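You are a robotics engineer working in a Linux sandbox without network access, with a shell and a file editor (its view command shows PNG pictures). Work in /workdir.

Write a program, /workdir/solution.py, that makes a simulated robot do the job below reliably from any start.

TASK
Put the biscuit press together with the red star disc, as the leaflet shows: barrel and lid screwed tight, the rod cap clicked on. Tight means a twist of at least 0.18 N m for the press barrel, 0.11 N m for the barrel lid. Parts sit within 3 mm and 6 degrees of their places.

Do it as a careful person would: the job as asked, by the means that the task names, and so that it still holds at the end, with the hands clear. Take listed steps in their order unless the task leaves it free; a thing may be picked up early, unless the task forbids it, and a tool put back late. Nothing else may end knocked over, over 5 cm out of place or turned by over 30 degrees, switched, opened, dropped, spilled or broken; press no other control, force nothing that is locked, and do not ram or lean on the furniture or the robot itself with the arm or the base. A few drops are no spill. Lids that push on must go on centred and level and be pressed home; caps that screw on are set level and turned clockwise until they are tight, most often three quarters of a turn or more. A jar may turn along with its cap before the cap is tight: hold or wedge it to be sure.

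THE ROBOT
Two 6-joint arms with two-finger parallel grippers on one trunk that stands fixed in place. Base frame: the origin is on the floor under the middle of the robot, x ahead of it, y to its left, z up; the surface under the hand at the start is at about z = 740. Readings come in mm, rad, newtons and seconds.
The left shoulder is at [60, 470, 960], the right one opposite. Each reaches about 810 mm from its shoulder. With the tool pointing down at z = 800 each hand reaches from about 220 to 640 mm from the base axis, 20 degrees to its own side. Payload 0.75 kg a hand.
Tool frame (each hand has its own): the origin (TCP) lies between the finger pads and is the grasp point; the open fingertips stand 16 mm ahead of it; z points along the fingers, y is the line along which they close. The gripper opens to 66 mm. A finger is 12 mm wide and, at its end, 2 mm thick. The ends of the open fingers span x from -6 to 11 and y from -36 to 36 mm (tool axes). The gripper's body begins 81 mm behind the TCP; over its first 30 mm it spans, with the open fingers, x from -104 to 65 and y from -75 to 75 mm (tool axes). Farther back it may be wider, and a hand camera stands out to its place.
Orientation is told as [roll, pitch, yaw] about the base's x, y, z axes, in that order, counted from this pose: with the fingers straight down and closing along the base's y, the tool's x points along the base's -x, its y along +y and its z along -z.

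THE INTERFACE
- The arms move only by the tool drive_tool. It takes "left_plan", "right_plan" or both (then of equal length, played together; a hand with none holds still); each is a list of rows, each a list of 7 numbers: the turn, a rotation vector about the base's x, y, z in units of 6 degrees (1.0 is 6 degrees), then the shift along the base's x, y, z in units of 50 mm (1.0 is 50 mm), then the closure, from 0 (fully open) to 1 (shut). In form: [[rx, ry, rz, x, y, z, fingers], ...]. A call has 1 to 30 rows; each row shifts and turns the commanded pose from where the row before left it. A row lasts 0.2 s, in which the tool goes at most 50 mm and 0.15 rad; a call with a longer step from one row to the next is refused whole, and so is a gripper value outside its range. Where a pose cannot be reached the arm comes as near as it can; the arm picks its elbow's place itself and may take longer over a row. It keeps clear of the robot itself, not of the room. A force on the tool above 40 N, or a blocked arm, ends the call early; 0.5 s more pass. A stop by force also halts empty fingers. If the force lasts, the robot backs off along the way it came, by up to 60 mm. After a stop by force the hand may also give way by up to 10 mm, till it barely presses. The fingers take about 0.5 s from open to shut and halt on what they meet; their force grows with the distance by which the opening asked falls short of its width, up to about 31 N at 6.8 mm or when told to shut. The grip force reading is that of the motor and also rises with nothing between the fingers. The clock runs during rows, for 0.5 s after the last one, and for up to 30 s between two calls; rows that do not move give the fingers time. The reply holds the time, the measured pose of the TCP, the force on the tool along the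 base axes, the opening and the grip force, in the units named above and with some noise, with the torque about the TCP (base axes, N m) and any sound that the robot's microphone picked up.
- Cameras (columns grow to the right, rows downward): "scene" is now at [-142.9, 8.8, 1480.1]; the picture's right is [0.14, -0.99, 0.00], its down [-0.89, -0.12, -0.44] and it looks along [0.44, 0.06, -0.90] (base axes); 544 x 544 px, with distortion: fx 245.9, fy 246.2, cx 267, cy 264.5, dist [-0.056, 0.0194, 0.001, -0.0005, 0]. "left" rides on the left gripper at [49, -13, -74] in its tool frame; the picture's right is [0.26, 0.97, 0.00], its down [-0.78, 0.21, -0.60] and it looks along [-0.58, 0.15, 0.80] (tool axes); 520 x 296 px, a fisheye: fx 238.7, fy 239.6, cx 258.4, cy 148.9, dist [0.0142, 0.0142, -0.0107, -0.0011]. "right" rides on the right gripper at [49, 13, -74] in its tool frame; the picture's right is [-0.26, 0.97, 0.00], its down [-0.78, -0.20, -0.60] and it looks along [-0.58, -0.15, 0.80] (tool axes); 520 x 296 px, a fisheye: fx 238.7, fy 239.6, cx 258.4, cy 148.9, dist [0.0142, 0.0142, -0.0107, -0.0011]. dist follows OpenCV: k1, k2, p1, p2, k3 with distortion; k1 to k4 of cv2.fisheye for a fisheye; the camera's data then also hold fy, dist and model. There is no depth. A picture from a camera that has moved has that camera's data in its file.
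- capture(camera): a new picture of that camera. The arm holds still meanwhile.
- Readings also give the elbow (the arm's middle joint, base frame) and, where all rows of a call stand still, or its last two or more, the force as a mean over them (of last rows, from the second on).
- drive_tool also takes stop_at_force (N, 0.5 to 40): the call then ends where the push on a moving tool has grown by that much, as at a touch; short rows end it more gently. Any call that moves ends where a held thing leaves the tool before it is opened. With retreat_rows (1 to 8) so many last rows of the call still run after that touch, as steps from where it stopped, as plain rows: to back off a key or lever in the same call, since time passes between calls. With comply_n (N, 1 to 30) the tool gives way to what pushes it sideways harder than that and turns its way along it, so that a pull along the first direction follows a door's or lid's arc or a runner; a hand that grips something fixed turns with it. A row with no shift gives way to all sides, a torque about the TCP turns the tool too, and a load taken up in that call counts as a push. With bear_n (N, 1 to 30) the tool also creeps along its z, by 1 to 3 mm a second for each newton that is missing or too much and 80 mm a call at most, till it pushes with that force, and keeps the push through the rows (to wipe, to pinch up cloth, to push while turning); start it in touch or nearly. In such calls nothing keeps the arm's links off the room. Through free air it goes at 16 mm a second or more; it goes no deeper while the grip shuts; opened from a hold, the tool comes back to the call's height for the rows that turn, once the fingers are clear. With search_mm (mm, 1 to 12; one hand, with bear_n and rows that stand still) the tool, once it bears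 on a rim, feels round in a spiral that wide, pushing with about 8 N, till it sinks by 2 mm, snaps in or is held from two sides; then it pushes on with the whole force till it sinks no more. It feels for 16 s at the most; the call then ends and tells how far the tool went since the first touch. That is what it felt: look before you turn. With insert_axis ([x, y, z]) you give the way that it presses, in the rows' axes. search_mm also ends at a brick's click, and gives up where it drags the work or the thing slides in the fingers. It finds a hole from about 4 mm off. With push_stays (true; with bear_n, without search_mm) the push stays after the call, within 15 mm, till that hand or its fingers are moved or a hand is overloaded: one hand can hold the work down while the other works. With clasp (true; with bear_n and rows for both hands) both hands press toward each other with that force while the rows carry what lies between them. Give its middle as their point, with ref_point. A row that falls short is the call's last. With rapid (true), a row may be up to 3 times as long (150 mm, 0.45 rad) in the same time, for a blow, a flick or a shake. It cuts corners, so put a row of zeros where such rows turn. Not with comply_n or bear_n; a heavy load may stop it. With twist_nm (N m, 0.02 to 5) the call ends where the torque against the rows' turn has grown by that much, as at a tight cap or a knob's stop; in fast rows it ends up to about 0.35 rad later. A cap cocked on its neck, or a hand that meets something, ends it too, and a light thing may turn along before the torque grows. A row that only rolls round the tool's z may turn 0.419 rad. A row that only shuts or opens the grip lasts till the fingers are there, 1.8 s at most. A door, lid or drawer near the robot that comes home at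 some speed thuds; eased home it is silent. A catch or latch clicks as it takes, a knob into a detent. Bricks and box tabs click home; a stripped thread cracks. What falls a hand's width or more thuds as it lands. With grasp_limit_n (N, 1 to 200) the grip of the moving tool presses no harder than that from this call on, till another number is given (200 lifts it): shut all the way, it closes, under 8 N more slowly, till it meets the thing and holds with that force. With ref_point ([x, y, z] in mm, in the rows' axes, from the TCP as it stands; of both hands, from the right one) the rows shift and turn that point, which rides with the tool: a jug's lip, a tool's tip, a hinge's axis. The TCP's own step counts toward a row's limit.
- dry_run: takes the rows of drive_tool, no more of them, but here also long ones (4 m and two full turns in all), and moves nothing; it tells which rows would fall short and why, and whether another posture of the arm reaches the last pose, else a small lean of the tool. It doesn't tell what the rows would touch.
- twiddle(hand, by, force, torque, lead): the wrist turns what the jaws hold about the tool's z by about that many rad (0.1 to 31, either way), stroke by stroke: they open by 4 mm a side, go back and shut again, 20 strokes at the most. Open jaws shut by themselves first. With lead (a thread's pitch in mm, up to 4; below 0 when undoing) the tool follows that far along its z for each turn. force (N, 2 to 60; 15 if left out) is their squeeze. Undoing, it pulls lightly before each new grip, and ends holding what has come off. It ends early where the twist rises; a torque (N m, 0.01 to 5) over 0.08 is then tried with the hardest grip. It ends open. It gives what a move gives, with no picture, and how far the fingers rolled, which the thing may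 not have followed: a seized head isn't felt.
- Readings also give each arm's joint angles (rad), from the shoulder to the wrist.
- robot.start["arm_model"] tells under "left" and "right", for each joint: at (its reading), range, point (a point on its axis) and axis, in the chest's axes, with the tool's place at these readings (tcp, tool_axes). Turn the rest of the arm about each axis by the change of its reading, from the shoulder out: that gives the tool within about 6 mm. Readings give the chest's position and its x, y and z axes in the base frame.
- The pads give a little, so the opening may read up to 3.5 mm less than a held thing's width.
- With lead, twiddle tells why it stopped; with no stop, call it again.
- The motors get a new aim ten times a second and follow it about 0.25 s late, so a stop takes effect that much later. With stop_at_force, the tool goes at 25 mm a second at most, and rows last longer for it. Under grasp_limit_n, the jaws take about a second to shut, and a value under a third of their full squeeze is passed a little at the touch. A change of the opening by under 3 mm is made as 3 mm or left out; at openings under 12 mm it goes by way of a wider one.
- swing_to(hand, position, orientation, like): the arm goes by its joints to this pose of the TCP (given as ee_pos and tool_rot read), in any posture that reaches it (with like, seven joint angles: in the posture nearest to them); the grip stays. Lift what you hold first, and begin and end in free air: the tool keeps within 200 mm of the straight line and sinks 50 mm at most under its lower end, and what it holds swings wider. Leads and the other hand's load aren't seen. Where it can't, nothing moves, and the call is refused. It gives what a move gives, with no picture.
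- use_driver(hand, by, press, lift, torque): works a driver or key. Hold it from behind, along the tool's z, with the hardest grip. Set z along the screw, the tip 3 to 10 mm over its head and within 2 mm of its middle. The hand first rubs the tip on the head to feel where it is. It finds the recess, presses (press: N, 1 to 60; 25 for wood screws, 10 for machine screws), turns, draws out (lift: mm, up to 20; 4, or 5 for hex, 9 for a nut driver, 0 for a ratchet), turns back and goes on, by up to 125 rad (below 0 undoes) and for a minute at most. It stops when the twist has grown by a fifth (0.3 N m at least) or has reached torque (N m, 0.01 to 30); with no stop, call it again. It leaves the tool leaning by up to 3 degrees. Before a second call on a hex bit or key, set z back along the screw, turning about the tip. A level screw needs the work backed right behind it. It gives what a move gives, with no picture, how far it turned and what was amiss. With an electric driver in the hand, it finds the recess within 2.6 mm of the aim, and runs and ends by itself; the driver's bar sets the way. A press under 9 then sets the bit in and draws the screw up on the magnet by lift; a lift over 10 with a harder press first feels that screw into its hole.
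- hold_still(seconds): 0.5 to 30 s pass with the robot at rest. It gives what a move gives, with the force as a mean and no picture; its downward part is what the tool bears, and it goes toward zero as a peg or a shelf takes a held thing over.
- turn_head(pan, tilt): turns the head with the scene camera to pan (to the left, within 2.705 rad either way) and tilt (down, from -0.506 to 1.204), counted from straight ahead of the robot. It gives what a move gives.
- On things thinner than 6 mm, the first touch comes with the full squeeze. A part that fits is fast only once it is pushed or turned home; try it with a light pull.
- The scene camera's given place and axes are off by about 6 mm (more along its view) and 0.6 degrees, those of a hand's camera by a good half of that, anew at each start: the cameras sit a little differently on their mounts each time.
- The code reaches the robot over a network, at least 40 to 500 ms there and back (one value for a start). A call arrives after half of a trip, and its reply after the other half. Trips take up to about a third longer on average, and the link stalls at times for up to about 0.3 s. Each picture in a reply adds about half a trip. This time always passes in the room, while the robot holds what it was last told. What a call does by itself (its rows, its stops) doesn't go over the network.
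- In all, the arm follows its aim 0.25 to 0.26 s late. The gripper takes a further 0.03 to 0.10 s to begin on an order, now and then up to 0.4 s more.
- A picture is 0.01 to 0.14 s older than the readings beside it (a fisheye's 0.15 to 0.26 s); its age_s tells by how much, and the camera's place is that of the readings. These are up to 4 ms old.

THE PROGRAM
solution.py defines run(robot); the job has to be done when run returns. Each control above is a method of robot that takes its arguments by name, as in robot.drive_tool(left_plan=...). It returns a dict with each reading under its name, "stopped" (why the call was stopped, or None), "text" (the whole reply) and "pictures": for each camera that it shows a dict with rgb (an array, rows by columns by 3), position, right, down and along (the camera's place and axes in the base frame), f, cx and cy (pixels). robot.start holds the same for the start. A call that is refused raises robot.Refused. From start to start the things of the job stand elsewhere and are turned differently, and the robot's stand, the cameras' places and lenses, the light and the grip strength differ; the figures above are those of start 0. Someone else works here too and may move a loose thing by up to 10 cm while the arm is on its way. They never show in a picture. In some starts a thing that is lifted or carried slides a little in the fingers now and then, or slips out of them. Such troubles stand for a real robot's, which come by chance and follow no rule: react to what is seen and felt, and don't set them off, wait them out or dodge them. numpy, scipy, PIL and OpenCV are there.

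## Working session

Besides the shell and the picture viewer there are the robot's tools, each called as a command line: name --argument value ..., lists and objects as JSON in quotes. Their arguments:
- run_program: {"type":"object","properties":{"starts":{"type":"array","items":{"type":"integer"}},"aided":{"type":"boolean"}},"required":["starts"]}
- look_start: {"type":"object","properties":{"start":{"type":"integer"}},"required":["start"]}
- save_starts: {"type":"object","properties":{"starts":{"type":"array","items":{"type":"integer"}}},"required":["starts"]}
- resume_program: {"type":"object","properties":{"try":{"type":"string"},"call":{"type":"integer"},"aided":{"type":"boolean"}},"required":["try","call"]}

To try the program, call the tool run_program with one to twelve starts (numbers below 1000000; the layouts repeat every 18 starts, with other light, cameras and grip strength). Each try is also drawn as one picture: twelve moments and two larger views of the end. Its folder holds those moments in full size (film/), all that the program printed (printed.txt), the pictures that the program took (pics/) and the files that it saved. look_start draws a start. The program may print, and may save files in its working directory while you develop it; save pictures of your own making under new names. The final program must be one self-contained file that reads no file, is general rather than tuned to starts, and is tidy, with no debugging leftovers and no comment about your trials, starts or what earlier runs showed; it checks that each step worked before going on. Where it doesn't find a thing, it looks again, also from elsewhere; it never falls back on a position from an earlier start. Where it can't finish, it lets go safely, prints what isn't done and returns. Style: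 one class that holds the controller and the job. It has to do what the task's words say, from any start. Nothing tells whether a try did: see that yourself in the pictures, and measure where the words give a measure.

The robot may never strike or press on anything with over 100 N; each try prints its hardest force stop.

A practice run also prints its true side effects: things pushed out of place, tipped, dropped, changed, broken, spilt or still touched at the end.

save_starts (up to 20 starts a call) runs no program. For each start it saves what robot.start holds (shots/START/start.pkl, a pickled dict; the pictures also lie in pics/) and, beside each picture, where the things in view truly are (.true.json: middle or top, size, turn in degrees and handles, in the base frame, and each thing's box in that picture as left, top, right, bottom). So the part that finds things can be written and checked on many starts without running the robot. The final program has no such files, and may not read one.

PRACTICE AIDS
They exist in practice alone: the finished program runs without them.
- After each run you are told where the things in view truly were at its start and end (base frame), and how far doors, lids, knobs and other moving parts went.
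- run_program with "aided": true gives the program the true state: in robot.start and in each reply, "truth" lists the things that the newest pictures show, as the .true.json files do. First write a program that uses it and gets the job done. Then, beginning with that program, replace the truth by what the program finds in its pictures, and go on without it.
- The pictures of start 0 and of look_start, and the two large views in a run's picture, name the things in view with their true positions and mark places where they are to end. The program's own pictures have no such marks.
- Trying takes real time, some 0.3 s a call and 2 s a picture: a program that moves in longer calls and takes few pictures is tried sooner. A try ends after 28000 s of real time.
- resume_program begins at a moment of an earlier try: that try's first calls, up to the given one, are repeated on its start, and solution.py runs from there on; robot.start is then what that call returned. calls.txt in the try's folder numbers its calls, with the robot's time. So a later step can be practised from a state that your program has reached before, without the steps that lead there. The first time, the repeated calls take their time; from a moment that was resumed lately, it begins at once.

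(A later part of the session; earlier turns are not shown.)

```bash
cd /workdir; ls; ls runs | tail -8; for s in 39 48 41; do echo == $s; cat runs/011_start$s/log.txt | cut -c1-220; done
```

```text
__pycache__
base.py
cam11.pkl
crops.py
d0.txt
d1.txt
dbg.py
det.py
det.sh
dv.py
e1.py
e2.py
e3.py
fing.py
fing2.py
fit0.py
ims0.pkl
ims1.pkl
kin2.py
lab.pkl
lab.py
lab2.py
mk.sh
mont.py
obs11.pkl
off.py
old
pics
plans.py
runs
sc.py
shots
show.py
solution.py
src
start0
t1.py
t2.py
t3.py
t4.py
t5.py
tab.py
v
vis0.py
009_start34
009_start35
010_start37
010_start39
010_start48
011_start39
011_start41
011_start48
== 39
#5 t8 detected disc 0.41 [267.5 244.9 755.3] tilt 0
#5 t8 detected blue disc 0.52 [269.5 312.6 752.8] tilt 1
#5 t8 detected yellow disc 0.61 [285.1 187.6 752.6] tilt 1
#5 t8 detected ring 0.55 [385.3  -8.9 740.5] tilt 0
#5 t8 detected piston 0.72 [403.5 186.5 750.2] tilt 1
#6 t19 l disc 0.62/52 d0.0,0.0 s0 | blue disc 0.71/78 d0.0,0.0 s0 | yellow disc 0.78/76 d0.0,0.0 s0 | ring 0.58/157 d0.0,0.0 s0 | piston 0.59/146 d0.0,0.0 s0
#7 t19 detected lid 0.79 [ 463.7 -152.8  749.2] tilt 2
#7 t19 detected racked rod 0.66 [ 419.2 -267.3  747.9] tilt 0
#7 t19 detected cap 0.59 [ 385.5 -149.4  747.6] tilt 3
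#8 t25 r lid 0.71/101 d0.0,0.0 s0 | racked rod 0.57/179 d0.0,0.0 s0 | cap 0.60/57 d0.0,0.0 s0
#9 t25 detected barrel 0.45 [495.4 334.1 768.1] tilt 89
#10 t31 l barrel 0.54/183 d0.0,0.0 s0
#11 t31 detected grip 0.52 [ 476.1 -308.2  746.7] tilt 5
#11 t31 site [280.   0. 740.]
#11 t31 plan ring right cost 0.2 lean 0 w 66.0 [ 1.   0.9  1.  -0.   1.3  1. ]
#13 t41 r grip 0.51/87 d0.0,0.0 s0
#15 t43 r ring 0.53/765 d8.3,0.9 s7
#16 t43 r ring 0.48/821 d1.0,0.7 s3
#19 t47 r ring 0.43/895 d0.4,0.2 s1
#27 t60 grip ring at [ 1.2 -1.7  5. ] axis [  0.2  -0.  -57.3]
#28 t62    width 54.5 30.7
#30 t64 r ring 0.49/869 d0.4,0.6 s0
#40 t83 r ring 0.47/663 d1.2,0.6 s0
#40 t83     ring est [278.6  -0.2 760. ] tilt 0.1 rel [0. 0. 0.] true ([271.0, -3.0, 760.0], 0, 3.0)
#40 t83 plan disc left cost 0.3 lean 0 w 66.0 [-0.7  0.2  2.2 -0.1  0.8 -0. ]
#44 t96 l disc 0.55/171 d2.6,3.0 s2
#45 t96 l disc 0.52/210 d0.2,2.7 s5
#47 t98 l disc 0.52/235 d1.4,2.3 s8
#49 t102 grip disc at [-0.3 -0.5 -0.5] axis [ -0.6   0.6 -57.3]
#50 t103    width 43.4 30.8
#52 t106 l disc 0.57/190 d0.6,1.8 s4
#62 t134 r ring 0.52/438 d11.2,2.5 s13 | disc 0.52/107 d8.4,3.5 s10
#63 t134 l ring 0.51/395 d7.6,0.4 s76 | disc 0.57/191 d0.9,0.7 s4
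#63 t134 miss 12 [-5.2  2.3  3.1] 2.12
#69 t142 r ring 0.51/438 d5.7,1.2 s76 | disc 0.39/72 d2.8,3.6 s20
#70 t142 l ring 0.53/399 d4.1,1.3 s24 | disc 0.58/191 d1.5,0.4 s5
#70 t142 miss 3 [-1.3 -0.3  8.7] 0.26
#79 t156 r ring 0.51/439 d3.2,0.7 s9 | disc 0.32/85 d5.5,1.9 s51
#80 t156 l ring 0.52/396 d4.4,0.6 s21 | disc 0.59/191 d6.7,1.2 s74
#80 t156 miss 3 [0.1 0.2 2.7] 0.63
#83 t160 r ring 0.52/440 d3.0,0.6 s10 | disc 0.48/107 d8.1,5.6 s78
#84 t160 l ring 0.51/413 d2.4,0.8 s10 | disc 0.60/191 d4.9,4.6 s52
#84 t160 miss 3 [1.5 1.2 4.5] 0.59
#94 t175 r ring 0.52/431 d2.4,0.3 s10 | disc 0.46/72 d5.2,2.4 s14
#95 t175 l ring 0.51/360 d1.7,0.1 s6 | disc 0.62/193 d2.3,1.0 s9
#95 t175 miss 3 [0.8 2.4 2.2] 0.45
#98 t178 r ring 0.49/439 d0.7,0.3 s2 | disc 0.51/99 d1.8,3.6 s10
#99 t178 l ring 0.52/394 d0.2,0.4 s1 | disc 0.62/193 d1.1,0.9 s5
#99 t178 miss 3 [0.1 0.7 0.8] 0.19
#100 t181 lowered disc 35 [ 0.1  0.7 37.4] [-0.9, 2.7, 5.9]
#103 t185 l ring 0.69/471 d1.1,0.3 s5 | disc 0.65/96 d4.0,1.9 s5
#104 t185 r ring 0.50/439 d1.1,1.0 s30
#104 t185     ring est [283.   -0.9 760.6] tilt 1.4 rel [0. 0. 0.] true ([270.0, -3.0, 760.0], 0, 3.0)
#104 t185     disc est [283.7  -1.3 761.6] tilt 2.0 rel [ 0.2 -0.8 16.9] true ([271.0, -2.0, 764.0], 0, -132.0)
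#104 t185 plan barrel left cost 0.6 lean -60 w 66.0 [ 0.2  0.5  1.8 -0.7  1.  -1.3]
#111 t207 l barrel 0.55/385 d11.1,1.2 s6
#112 t207 l barrel 0.58/398 d0.8,0.3 s1
#114 t210 l barrel 0.51/439 d0.7,0.4 s1
#116 t214 grip barrel at [-0.3  0.3  0.4] axis [-49.8  -0.3 -28.3]
#117 t215    width 50.2 31.5
#119 t218 l barrel 0.71/414 d0.7,0.6 s0
#137 t276 r ring 0.37/610 d1.4,2.1 s7 | barrel 0.55/314 d3.5,1.3 s6
#138 t276 l barrel 0.64/414 d0.2,0.6 s1
#138 t276 miss 12 [ 3.7 -9.2 12.8] 1.37
#147 t290 r ring 0.37/622 d0.5,0.9 s11 | barrel 0.50/374 d1.7,0.3 s2
#148 t290 l barrel 0.63/415 d0.1,0.3 s1
#148 t290 miss 3 [0.7 1.  8.2] 0.78
#158 t305 r ring 0.43/492 d1.1,1.8 s23 | barrel 0.51/399 d1.2,0.7 s3
#159 t305 l barrel 0.68/414 d0.3,0.5 s3
#159 t305 miss 3 [ 1.7 -1.5  2.1] 1.15
#162 t309 r ring 0.42/488 d0.9,1.3 s14 | barrel 0.51/403 d0.8,0.5 s1
#163 t309 l barrel 0.65/415 d0.1,0.3 s1
#163 t309 miss 3 [ 0.5  1.6 -1.2] 0.77
#168 t316 r ring 0.42/484 d0.6,1.0 s5 | barrel 0.53/401 d0.5,0.6 s2
#169 t316 l barrel 0.63/414 d0.1,0.3 s1
#169 t316 miss 3 [ 0.7  0.5 -0.6] 0.19
#178 t330 r ring 0.40/483 d0.5,0.9 s8 | barrel 0.51/405 d1.1,0.5 s3
#179 t330 l barrel 0.63/415 d0.1,0.3 s1
#179 t330 miss 3 [ 0.3 -0.1  1.8] 1.2
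#180 t334 lowered barrel 22 [-3.8 -6.7 36.2] [-3.1, 6.5, 12.6]
#181 t334 r ring 0.46/461 d6.7,0.7 s924 | barrel 0.51/365 d1.4,2.6 s25
#181 t334     ring est [280.5  -6.1 760.8] tilt 1.6 rel [0. 0. 0.] true ([272.0, -9.0, 760.0], 0, 3.0)
#181 t334     barrel est [280.6  -5.6 826.3] tilt 1.0 rel [ 1.4  1.2 35.5] true ([272.0, -9.0, 825.0], 0, 93.0)
#184 t338 l ring 0.74/42 d2.2,1.4 s4 | barrel 0.67/398 d1.4,0.9 s1
#185 t338 r ring 0.47/464 d0.9,0.2 s1 | barrel 0.50/435 d1.4,1.3 s11
#185 t338     ring est [280.8  -4.9 760.4] tilt 1.5 rel [0. 0. 0.] true ([272.0, -9.0, 760.0], 0, 3.0)
#185 t338     disc est [281.5  -5.3 761.4] tilt 1.1 rel [ 0.2 -0.8 17. ] true ([272.0, -9.0, 764.0], 0, -132.0)
#185 t338     barrel est [280.6  -6.2 826.4] tilt 0.9 rel [-0.  0. 36.] true ([272.0, -9.0, 825.0], 0, 93.0)
#185 t338 plan barrel right cost 0.3 lean 0 w 66.0 [ 1.1  0.6  1.2 -0.   1.4  0.7]
#196 t371 r barrel 0.53/441 d1.9,1.2 s4
#197 t371 r barrel 0.52/496 d1.3,0.7 s3
#201 t378 r barrel 0.39/666 d0.2,0.6 s1
#209 t391 grip barrel at [ 0.7 -0.8  1.6] axis [ -0.    0.6 -57.3]
#210 t392    width 49.0 31.5
#210 t392 q [1.1 0.7 1.3 0.  1.3 0.7] [0.6, -0.5, 0.1] [0.06, 0.0, -0.01]
#211 t394 turn 1.35 [279.8, -13.3, 852.1] [-1.3, -2.2, 12.3] 0.08 None -1.0 {'name': 'press barrel', 'centre': [274.0, -5.0, 825.0], 'size': [51.0, 51.0, 100.0], 'yaw': 58.0, 'tilt': 0, 'foot_top_z': [775.0, 875.0]}
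#212 t396 turn 1.98 [280.2, -12.4, 851.1] [-0.8, -2.4, 12.9] 0.04 None -2.0 {'name': 'press barrel', 'centre': [274.0, -3.0, 825.0], 'size': [51.0, 51.0, 100.0], 'yaw': 22.0, 'tilt': 0, 'foot_top_z': [775.0, 875.0]}
#213 t397 turn 2.6 [280.0, -11.3, 850.4] [-1.7, -0.6, 17.5] 0.07 None -4.0 {'name': 'press barrel', 'centre': [274.0, -2.0, 825.0], 'size': [51.0, 51.0, 100.0], 'yaw': -13.0, 'tilt': 0, 'foot_top_z': [775.0, 875.0]}
real 635 cpu 41 pics 51 errors {'left': [-0.9, 0.1, 0.2, 4.0, -2.1, 4.0], 'right': [0.0, 0.1, -0.4, 0.7, -2.9, 0.9]}
== 48
#5 t8 detected disc 0.41 [296.2 297.2 753.5] tilt 1
#5 t8 detected blue disc 0.48 [291.3 362.  751.7] tilt 1
#5 t8 detected yellow disc 0.58 [298.9 228.6 753.6] tilt 2
#5 t8 detected barrel 0.51 [432.8 292.7 769.4] tilt 89
#5 t8 detected ring 0.49 [316.7  97.4 740.7] tilt 0
#5 t8 detected piston 0.60 [443.8 403.3 750.2] tilt 3
#6 t21 l disc 0.53/79 d0.0,0.0 s0 | blue disc 0.63/75 d0.0,0.0 s0 | yellow disc 0.75/77 d0.0,0.0 s0 | barrel 0.56/277 d0.0,0.0 s0 | ring 0.44/316 d0.0,0.0 s0 | piston 0.54/107 d0.0,0.0 s0
#7 t21 detected racked rod 0.68 [ 399.6 -198.7  748.3] tilt 0
#7 t21 detected grip 0.38 [ 363.5 -243.9  749.7] tilt 27
#8 t28 r racked rod 0.61/182 d0.0,0.0 s0 | grip 0.39/133 d0.0,0.0 s0
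#9 t28 detected lid 0.65 [435.9 -70.8 744.8] tilt 1
#10 t36 l lid 0.64/90 d0.0,0.0 s0
#14 t45 detected grip 0.54 [ 365.7 -235.9  753.1] tilt 1
#14 t45 detected cap 0.60 [ 327.2 -153.9  745.9] tilt 0
#14 t45 site [298.  18. 740.]
#14 t45 plan ring left cost 0.1 lean 0 w 66.0 [-1.   0.5  1.6 -0.   1.  -1. ]
#15 t53 l grip 0.53/111 d0.0,0.0 s0 | cap 0.64/53 d0.0,0.0 s0
#17 t55 l ring 0.51/687 d3.9,0.6 s4
#18 t55 l ring 0.44/785 d0.7,0.9 s3
#20 t58 l ring 0.37/933 d1.5,0.6 s11
#25 t66 grip ring at [-0.  -0.6  0.8] axis [ -0.1   0.4 -57.3]
#26 t68    width 54.0 22.0
#28 t70 l ring 0.44/878 d0.6,1.2 s1
#42 t97 l ring 0.49/657 d0.9,0.5 s0
#42 t97     ring est [297.7  16.3 760. ] tilt 0.1 rel [0. 0. 0.] true ([296.0, 10.0, 760.0], 0, 12.0)
#42 t97 plan disc left cost 0.2 lean 0 w 66.0 [-0.6  0.2  2.3 -0.   0.7 -0.1]
#47 t109 l disc 0.64/122 d3.1,4.0 s5
#48 t109 l disc 0.51/236 d2.7,1.8 s7
#51 t112 l disc 0.47/256 d1.8,1.5 s9
#52 t114 grip disc at [-0.1 -0.   1.7] axis [  0.1   0.  -57.3]
#53 t116    width 44.2 21.5
#55 t118 l disc 0.54/216 d0.5,0.6 s1
#64 t148 r ring 0.50/526 d4.9,1.3 s5 | disc 0.55/90 d3.7,4.7 s21
#65 t148 l ring 0.36/373 d3.5,0.8 s17 | disc 0.49/229 d1.7,7.5 s285
#65 t148 miss 12 [-3.6 -1.   2.9] 8.04
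#68 t152 r ring 0.45/415 d1.2,1.6 s16 | disc 0.53/93 d2.4,4.9 s23
#69 t152 l ring 0.43/365 d1.5,0.3 s7 | disc 0.42/221 d0.2,1.4 s4
#69 t152 miss 3 [ 0.2  0.7 10.7] 0.64
#78 t166 r ring 0.51/530 d0.6,0.7 s2 | disc 0.46/93 d3.7,5.0 s27
#79 t166 l ring 0.45/369 d1.0,0.4 s2 | disc 0.47/222 d1.2,2.5 s12
#79 t166 miss 3 [-0.7 -0.2  2.3] 2.34
#83 t172 r ring 0.51/530 d0.8,0.7 s2 | disc 0.54/91 d2.8,2.6 s53
#84 t172 l ring 0.39/375 d1.1,0.4 s3 | disc 0.63/161 d2.9,13.6 s165
#84 t172 miss 3 [-2.  -0.8  2.4] 11.13
#93 t185 r ring 0.43/467 d3.0,2.0 s213 | disc 0.41/119 d4.7,6.0 s27
#94 t185 l ring 0.52/312 d1.6,2.5 s12 | disc 0.54/169 d4.1,5.3 s46
#94 t185 miss 3 [ 1.5  0.5 -3. ] 2.69
#104 t200 r ring 0.46/441 d1.7,0.6 s3 | disc 0.69/94 d2.5,2.9 s9
#105 t200 l ring 0.52/302 d1.1,1.1 s11 | disc 0.71/152 d1.5,9.0 s194
#105 t200 miss 3 [-0.6 -1.2  1.8] 7.84
#108 t206 lowered disc 35 [ 2.  -0.2 37.7] [-1.1, 4.3, 7.2]
#111 t210 l ring 0.57/586 d2.6,1.0 s9 | disc 0.50/91 d7.3,3.1 s38
#112 t210 r ring 0.48/542 d0.4,1.0 s4
#112 t210     ring est [298.4   8.8 760. ] tilt 0.6 rel [0. 0. 0.] true ([297.0, 6.0, 760.0], 0, 12.0)
#112 t210     disc est [300.4   5.7 768.4] tilt 1.2 rel [ 3.8  0.3 24.4] true ([298.0, 4.0, 770.0], 24, -121.0)
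#112 t210 plan barrel left cost 0.9 lean 60 w 66.0 [-0.9  0.2  2.2  0.8  0.8 -1.6]
#117 t226 l barrel 0.56/440 d10.0,1.5 s20
#118 t226 l barrel 0.49/582 d1.8,0.6 s5
#120 t229 l barrel 0.39/716 d1.8,0.2 s6
#128 t242 grip barrel at [0.2 1.2 1. ] axis [ 49.3  -1.8 -29.1]
#129 t244    width 50.2 22.2
#131 t246 l barrel 0.41/721 d0.6,1.8 s3
#148 t298 r ring 0.41/595 d2.8,0.5 s5 | disc 0.49/166 d8.8,2.9 s162 | barrel 0.50/346 d2.4,2.0 s8
#149 t298 l ring 0.61/324 d2.6,0.4 s8 | barrel 0.38/731 d1.6,1.3 s315
#149 t298 miss 12 [-1.1  3.9  4.6] 1.91
#151 t301 r ring 0.44/559 d0.3,1.1 s8 | disc 0.56/164 d0.8,0.1 s4 | barrel 0.52/354 d1.9,0.3 s25
#152 t301 l ring 0.66/365 d1.5,0.6 s2 | disc 0.44/47 d5.2,2.8 s289 | barrel 0.38/729 d1.8,0.4 s42
#152 t301 miss 3 [-0.8 -1.3 11.4] 0.31
#156 t307 r ring 0.44/449 d0.8,2.0 s47 | disc 0.47/110 d5.2,1.9 s177 | barrel 0.60/422 d1.2,1.1 s6
#157 t307 l ring 0.68/346 d1.4,1.7 s13 | barrel 0.38/729 d0.3,0.5 s1
#157 t307 miss 3 [-0.5  0.1  1.2] 0.82
#158 t311 lowered barrel 22 [ 6.1 -1.5 37.8] [-3.0, 6.6, 13.8]
#159 t311 r ring 0.47/410 d4.4,0.9 s557 | disc 0.38/88 d2.0,2.1 s40 | barrel 0.58/377 d1.5,2.2 s21
#159 t311     ring est [298.7   4.7 760.8] tilt 1.7 rel [0. 0. 0.] true ([299.0, 2.0, 760.0], 0, 12.0)
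#159 t311     barrel est [298.6   3.1 829.2] tilt 0.9 rel [ 1.6 -0.2 38.5] true ([299.0, 0.0, 828.0], 2, 34.0)
#162 t316 l ring 0.61/379 d1.2,2.8 s12 | barrel 0.44/546 d3.8,4.0 s5
#163 t316 r ring 0.47/397 d0.4,0.9 s3 | disc 0.57/50 d0.9,2.7 s9 | barrel 0.56/432 d1.4,0.5 s3
#163 t316     ring est [298.5   5.  760.7] tilt 1.0 rel [0. 0. 0.] true ([299.0, 2.0, 760.0], 0, 12.0)
#163 t316     disc est [295.9   0.  776.4] tilt 2.9 rel [ 2.8 -4.8 31.8] true ([300.0, 1.0, 770.0], 24, -120.0)
#163 t316     barrel est [296.8   5.9 828. ] tilt 4.6 rel [ 1.9  0.4 37.5] true ([297.0, 3.0, 827.0], 5, 34.0)
#163 t316 plan barrel left cost 0.1 lean 0 w 66.0 [-1.1  0.5  1.2  0.   1.3 -0.9]
#176 t351 l barrel 0.53/408 d1.4,0.7 s1
#177 t351 l barrel 0.58/500 d0.3,0.4 s1
#180 t356 l barrel 0.45/670 d1.3,0.4 s3
#184 t363 grip barrel at [0.1 0.  0.3] axis [ -0.4  -0.4 -57.3]
#185 t364    width 49.4 22.3
#185 t364 q [-1.1  0.6  1.3  0.   1.1 -0.9] [0.7, -1.4, -1.2] [0.0, -0.01, -0.01]
#186 t366 turn -0.22 [298.7, -1.0, 851.3] [-2.4, 7.3, 9.5] 0.11 None 2.0 {'name': 'press barrel', 'centre': [300.0, -4.0, 825.0], 'size': [51.0, 51.0, 100.0], 'yaw': -3.0, 'tilt': 12, 'foot_top_z': [769.0, 881.0]}
#187 t368 turn 0.45 [302.5, -1.7, 840.7] [0.0, 5.8, 7.8] 0.15 None -15.0 {'name': 'press barrel', 'centre': [302.0, -6.0, 819.0], 'size': [51.0, 51.0, 100.0], 'yaw': -38.0, 'tilt': 24, 'foot_top_z': [759.0, 879.0]}
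#188 t369 turn 1.06 [300.5, -7.3, 839.0] [-0.8, 4.1, 13.5] 0.3 None -45.0 {'name': 'press barrel', 'centre': [297.0, -10.0, 819.0], 'size': [51.0, 51.0, 100.0], 'yaw': -72.0, 'tilt': 25, 'foot_top_z': [759.0, 879.0]}
#189 t371 turn 1.65 [297.2, -7.3, 830.5] [-1.0, 3.5, 11.4] 0.2 None -80.0 {'name': 'press barrel', 'centre': [292.0, -8.0, 819.0], 'size': [51.0, 51.0, 100.0], 'yaw': -107.0, 'tilt': 26, 'foot_top_z': [759.0, 879.0]}
#190 t372 turn 2.23 [295.6, -5.4, 818.1] [-2.4, 2.5, 8.7] 0.16 None -114.0 {'name': 'press barrel', 'centre': [290.0, -4.0, 819.0], 'size': [51.0, 51.0, 100.0], 'yaw': -142.0, 'tilt': 27, 'foot_top_z': [758.0, 880.0]}
#191 t374 turn 2.81 [295.2, -4.9, 803.6] [2.2, -5.8, 7.3] 0.08 None -139.0 {'name': 'press barrel', 'centre': [291.0, -2.0, 816.0], 'size': [51.0, 51.0, 100.0], 'yaw': -169.0, 'tilt': 48, 'foot_top_z': [757.0, 876.0]}
real 629 cpu 50 pics 46 errors {'left': [-0.1, 0.4, -0.4, 1.0, 1.0, 2.6], 'right': [-1.4, -1.0, 0.6, 5.2, -1.0, 0.7]}
== 41
#5 t8 detected disc 0.48 [402.9 244.9 757.1] tilt 1
#5 t8 detected blue disc 0.49 [400.9 309.5 752.4] tilt 1
#5 t8 detected yellow disc 0.34 [395.7 175.  747.7] tilt 3
#5 t8 detected barrel 0.45 [544.4 362.1 772.9] tilt 90
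#5 t8 detected piston 0.71 [500.6 196.8 749.3] tilt 3
#6 t20 l disc 0.62/77 d0.0,0.0 s0 | blue disc 0.65/73 d0.0,0.0 s0 | yellow disc 0.55/70 d0.0,0.0 s0 | barrel 0.54/220 d0.0,0.0 s0 | piston 0.63/125 d0.0,0.0 s0
#7 t20 detected lid 0.75 [ 534.5 -129.3  748. ] tilt 1
#7 t20 detected racked rod 0.70 [ 523.5 -268.1  748.7] tilt 0
#7 t20 detected grip 0.61 [ 460.  -250.9  749.8] tilt 4
#7 t20 detected cap 0.65 [ 385.9 -250.4  748.2] tilt 2
#8 t26 r lid 0.76/71 d0.0,0.0 s0 | racked rod 0.65/154 d0.0,0.0 s0 | grip 0.53/129 d0.0,0.0 s0 | cap 0.67/61 d0.0,0.0 s0
#9 t26 detected ring 0.59 [435.2  28.9 739.9] tilt 0
#10 t29 l ring 0.55/260 d0.0,0.0 s0
#11 t29 site [308.   0. 740.]
#11 t29 plan ring left cost 0.3 lean -12 w 66.0 [-0.9  0.8  1.1  0.2  1.  -0.7]
#15 t42 l ring 0.64/676 d5.2,1.6 s5
#16 t42 l ring 0.58/774 d1.8,0.5 s6
#21 t50 l ring 0.54/871 d0.7,0.4 s1
#22 t52 grip ring at [-0.8 -0.3 -1.1] axis [-11.7   0.2 -56.1]
#23 t53    width 54.5 21.6
#25 t56 l ring 0.53/896 d0.3,0.1 s0
#34 t74 l ring 0.59/674 d0.9,0.4 s0
#34 t74     ring est [307.    0.2 760. ] tilt 0.0 rel [0. 0. 0.] true ([310.0, 0.0, 760.0], 0, -179.0)
#34 t74 plan disc left cost 0.2 lean 0 w 66.0 [-0.6  0.4  1.9  0.   0.8  0.2]
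#38 t83 l disc 0.59/125 d3.2,4.5 s7
#39 t83 l disc 0.53/225 d3.5,3.6 s14
#41 t85 l disc 0.52/244 d1.8,2.2 s10
#43 t89 grip disc at [ 0.1 -0.2  0.9] axis [ -0.6   0.4 -57.3]
#44 t90    width 43.2 21.8
#46 t93 l disc 0.63/201 d1.0,1.2 s2
#53 t112 r ring 0.52/355 d6.2,3.1 s11 | disc 0.70/68 d2.7,1.1 s2
#54 t112 l ring 0.49/467 d3.4,0.7 s13 | disc 0.58/202 d0.7,0.4 s1
#54 t112 miss 12 [-1.9  0.7  7.9] 0.6
#64 t128 r ring 0.51/356 d1.3,1.1 s23 | disc 0.73/73 d2.3,3.9 s20
#65 t128 l ring 0.46/457 d3.3,0.1 s15 | disc 0.57/203 d0.8,0.3 s2
#65 t128 miss 3 [ 0.  -0.6 14.5] 0.78
#75 t145 r ring 0.53/298 d1.3,0.8 s5 | disc 0.52/72 d3.7,0.7 s2
#76 t145 l ring 0.50/466 d1.5,0.3 s4 | disc 0.53/202 d1.0,0.2 s2
#76 t145 miss 3 [ 0.7 -0.1 -0.9] 0.29
#77 t148 lowered disc 35 [ 1.2 -0.4 37.4] [0.6, -0.4, 3.9]
#80 t152 l ring 0.63/501 d1.2,0.2 s2 | disc 0.63/112 d2.9,3.8 s8
#81 t152 r ring 0.53/355 d1.5,3.2 s32
#81 t152     ring est [309.    0.3 759. ] tilt 2.6 rel [0. 0. 0.] true ([310.0, 0.0, 760.0], 0, -179.0)
#81 t152     disc est [309.2  -0.  760.6] tilt 3.5 rel [ 0.5 -0.1 17.6] true ([311.0, -1.0, 764.0], 0, -122.0)
#81 t152 plan barrel left cost 0.5 lean -60 w 66.0 [-0.6  0.8  1.2  0.5  1.4  1.1]
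#85 t164 l barrel 0.64/423 d6.9,2.1 s7
#86 t164 l barrel 0.59/416 d0.7,0.7 s2
#89 t169 l barrel 0.59/470 d1.2,0.7 s3
#90 t171 grip barrel at [-0.  -0.5  0.4] axis [-49.6  -0.  -28.6]
#91 t173    width 50.4 22.0
#93 t176 l barrel 0.64/441 d0.9,0.2 s1
#105 t212 r ring 0.44/614 d4.4,3.4 s20 | barrel 0.65/341 d2.9,0.4 s2
#106 t212 l barrel 0.67/440 d0.4,0.7 s8
#106 t212 miss 12 [-1.5 -0.2  9. ] 2.1
#108 t215 r ring 0.44/613 d0.5,1.2 s4 | barrel 0.63/354 d0.3,0.3 s1
#109 t215 l barrel 0.65/439 d0.2,0.4 s3
#109 t215 miss 3 [ 0.4  1.  10.2] 0.57
#119 t231 r ring 0.47/480 d1.0,1.8 s26 | disc 0.38/19 d2.7,6.3 s35 | barrel 0.68/412 d0.9,0.2 s1
#120 t231 l barrel 0.65/439 d0.2,0.3 s1
#120 t231 miss 3 [-0.8  0.1  0.1] 0.89
#122 t234 r ring 0.49/481 d0.2,0.6 s1 | disc 0.49/37 d2.5,0.7 s7 | barrel 0.68/413 d1.0,0.2 s1
#123 t234 l barrel 0.65/439 d0.1,0.2 s1
#123 t234 miss 3 [ 0.4 -0.   1.6] 1.4
#124 t238 lowered barrel 22 [ 9.7 -3.4 39.8] [-2.9, 6.8, 13.2]
#125 t238 r ring 0.49/430 d6.3,0.2 s972 | barrel 0.67/438 d0.6,0.6 s2
#125 t238     ring est [311.7  -7.5 760.1] tilt 1.6 rel [0. 0. 0.] true ([311.0, -6.0, 760.0], 0, -177.0)
#125 t238     barrel est [313.6 -10.1 829.8] tilt 1.6 rel [ 4.3  0.1 39.8] true ([313.0, -10.0, 830.0], 1, 107.0)
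#128 t243 l ring 0.68/32 d1.9,1.0 s2 | barrel! 0.28/425 d3.4,1.6 s0
#129 t243 r ring 0.50/422 d0.6,0.4 s1 | disc 0.61/20 d2.3,7.2 s84 | barrel! 0.19/486 d3.2,1.7 s0
#129 t243     ring est [312.1  -7.  759.9] tilt 1.4 rel [0. 0. 0.] true ([312.0, -6.0, 760.0], 0, -177.0)
#129 t243     disc est [315.4 -10.4 760.1] tilt 3.9 rel [ 4.7  0.1 16.2] true ([312.0, -7.0, 764.0], 0, -119.0)
#129 t243     barrel est [313.8 -10.1 829.7] tilt 1.6 rel [ 4.5 -0.4 39.9] true ([273.0, 57.0, 792.0], 176, -9.0)
#129 t243 plan barrel right cost 0.3 lean 0 w 66.0 [1.1 0.6 1.  0.  1.5 0.6]
#141 t279 r barrel 0.34/363 d9.6,4.9 s11
#142 t279 r barrel! 0.20/450 d4.2,3.6 s0
#145 t286 detected barrel 0.40 [271.6  57.  841.4] tilt 179
#146 t294 r barrel 0.49/304 d0.0,0.0 s0
#147 t294 plan barrel left cost inf lean 0 w 66.0 [-1.1  2.1  0.2 -3.1  2.4 -0.2]
Traceback (most recent call last):
  File "solution.py", line 1483, in run
    h = a.approach('barrel', hold, [])
  File "solution.py", line 1218, in approach
    raise Setback(f"the {name} can't be taken as it lies")
<run_path>.Setback: the barrel can't be taken as it lies

real 451 cpu 34 pics 42 errors {'left': [1.7, 0.2, -0.4, -3.3, 1.9, 1.2], 'right': [0.8, -0.1, -0.0, -2.1, -0.9, -1.4]}
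```

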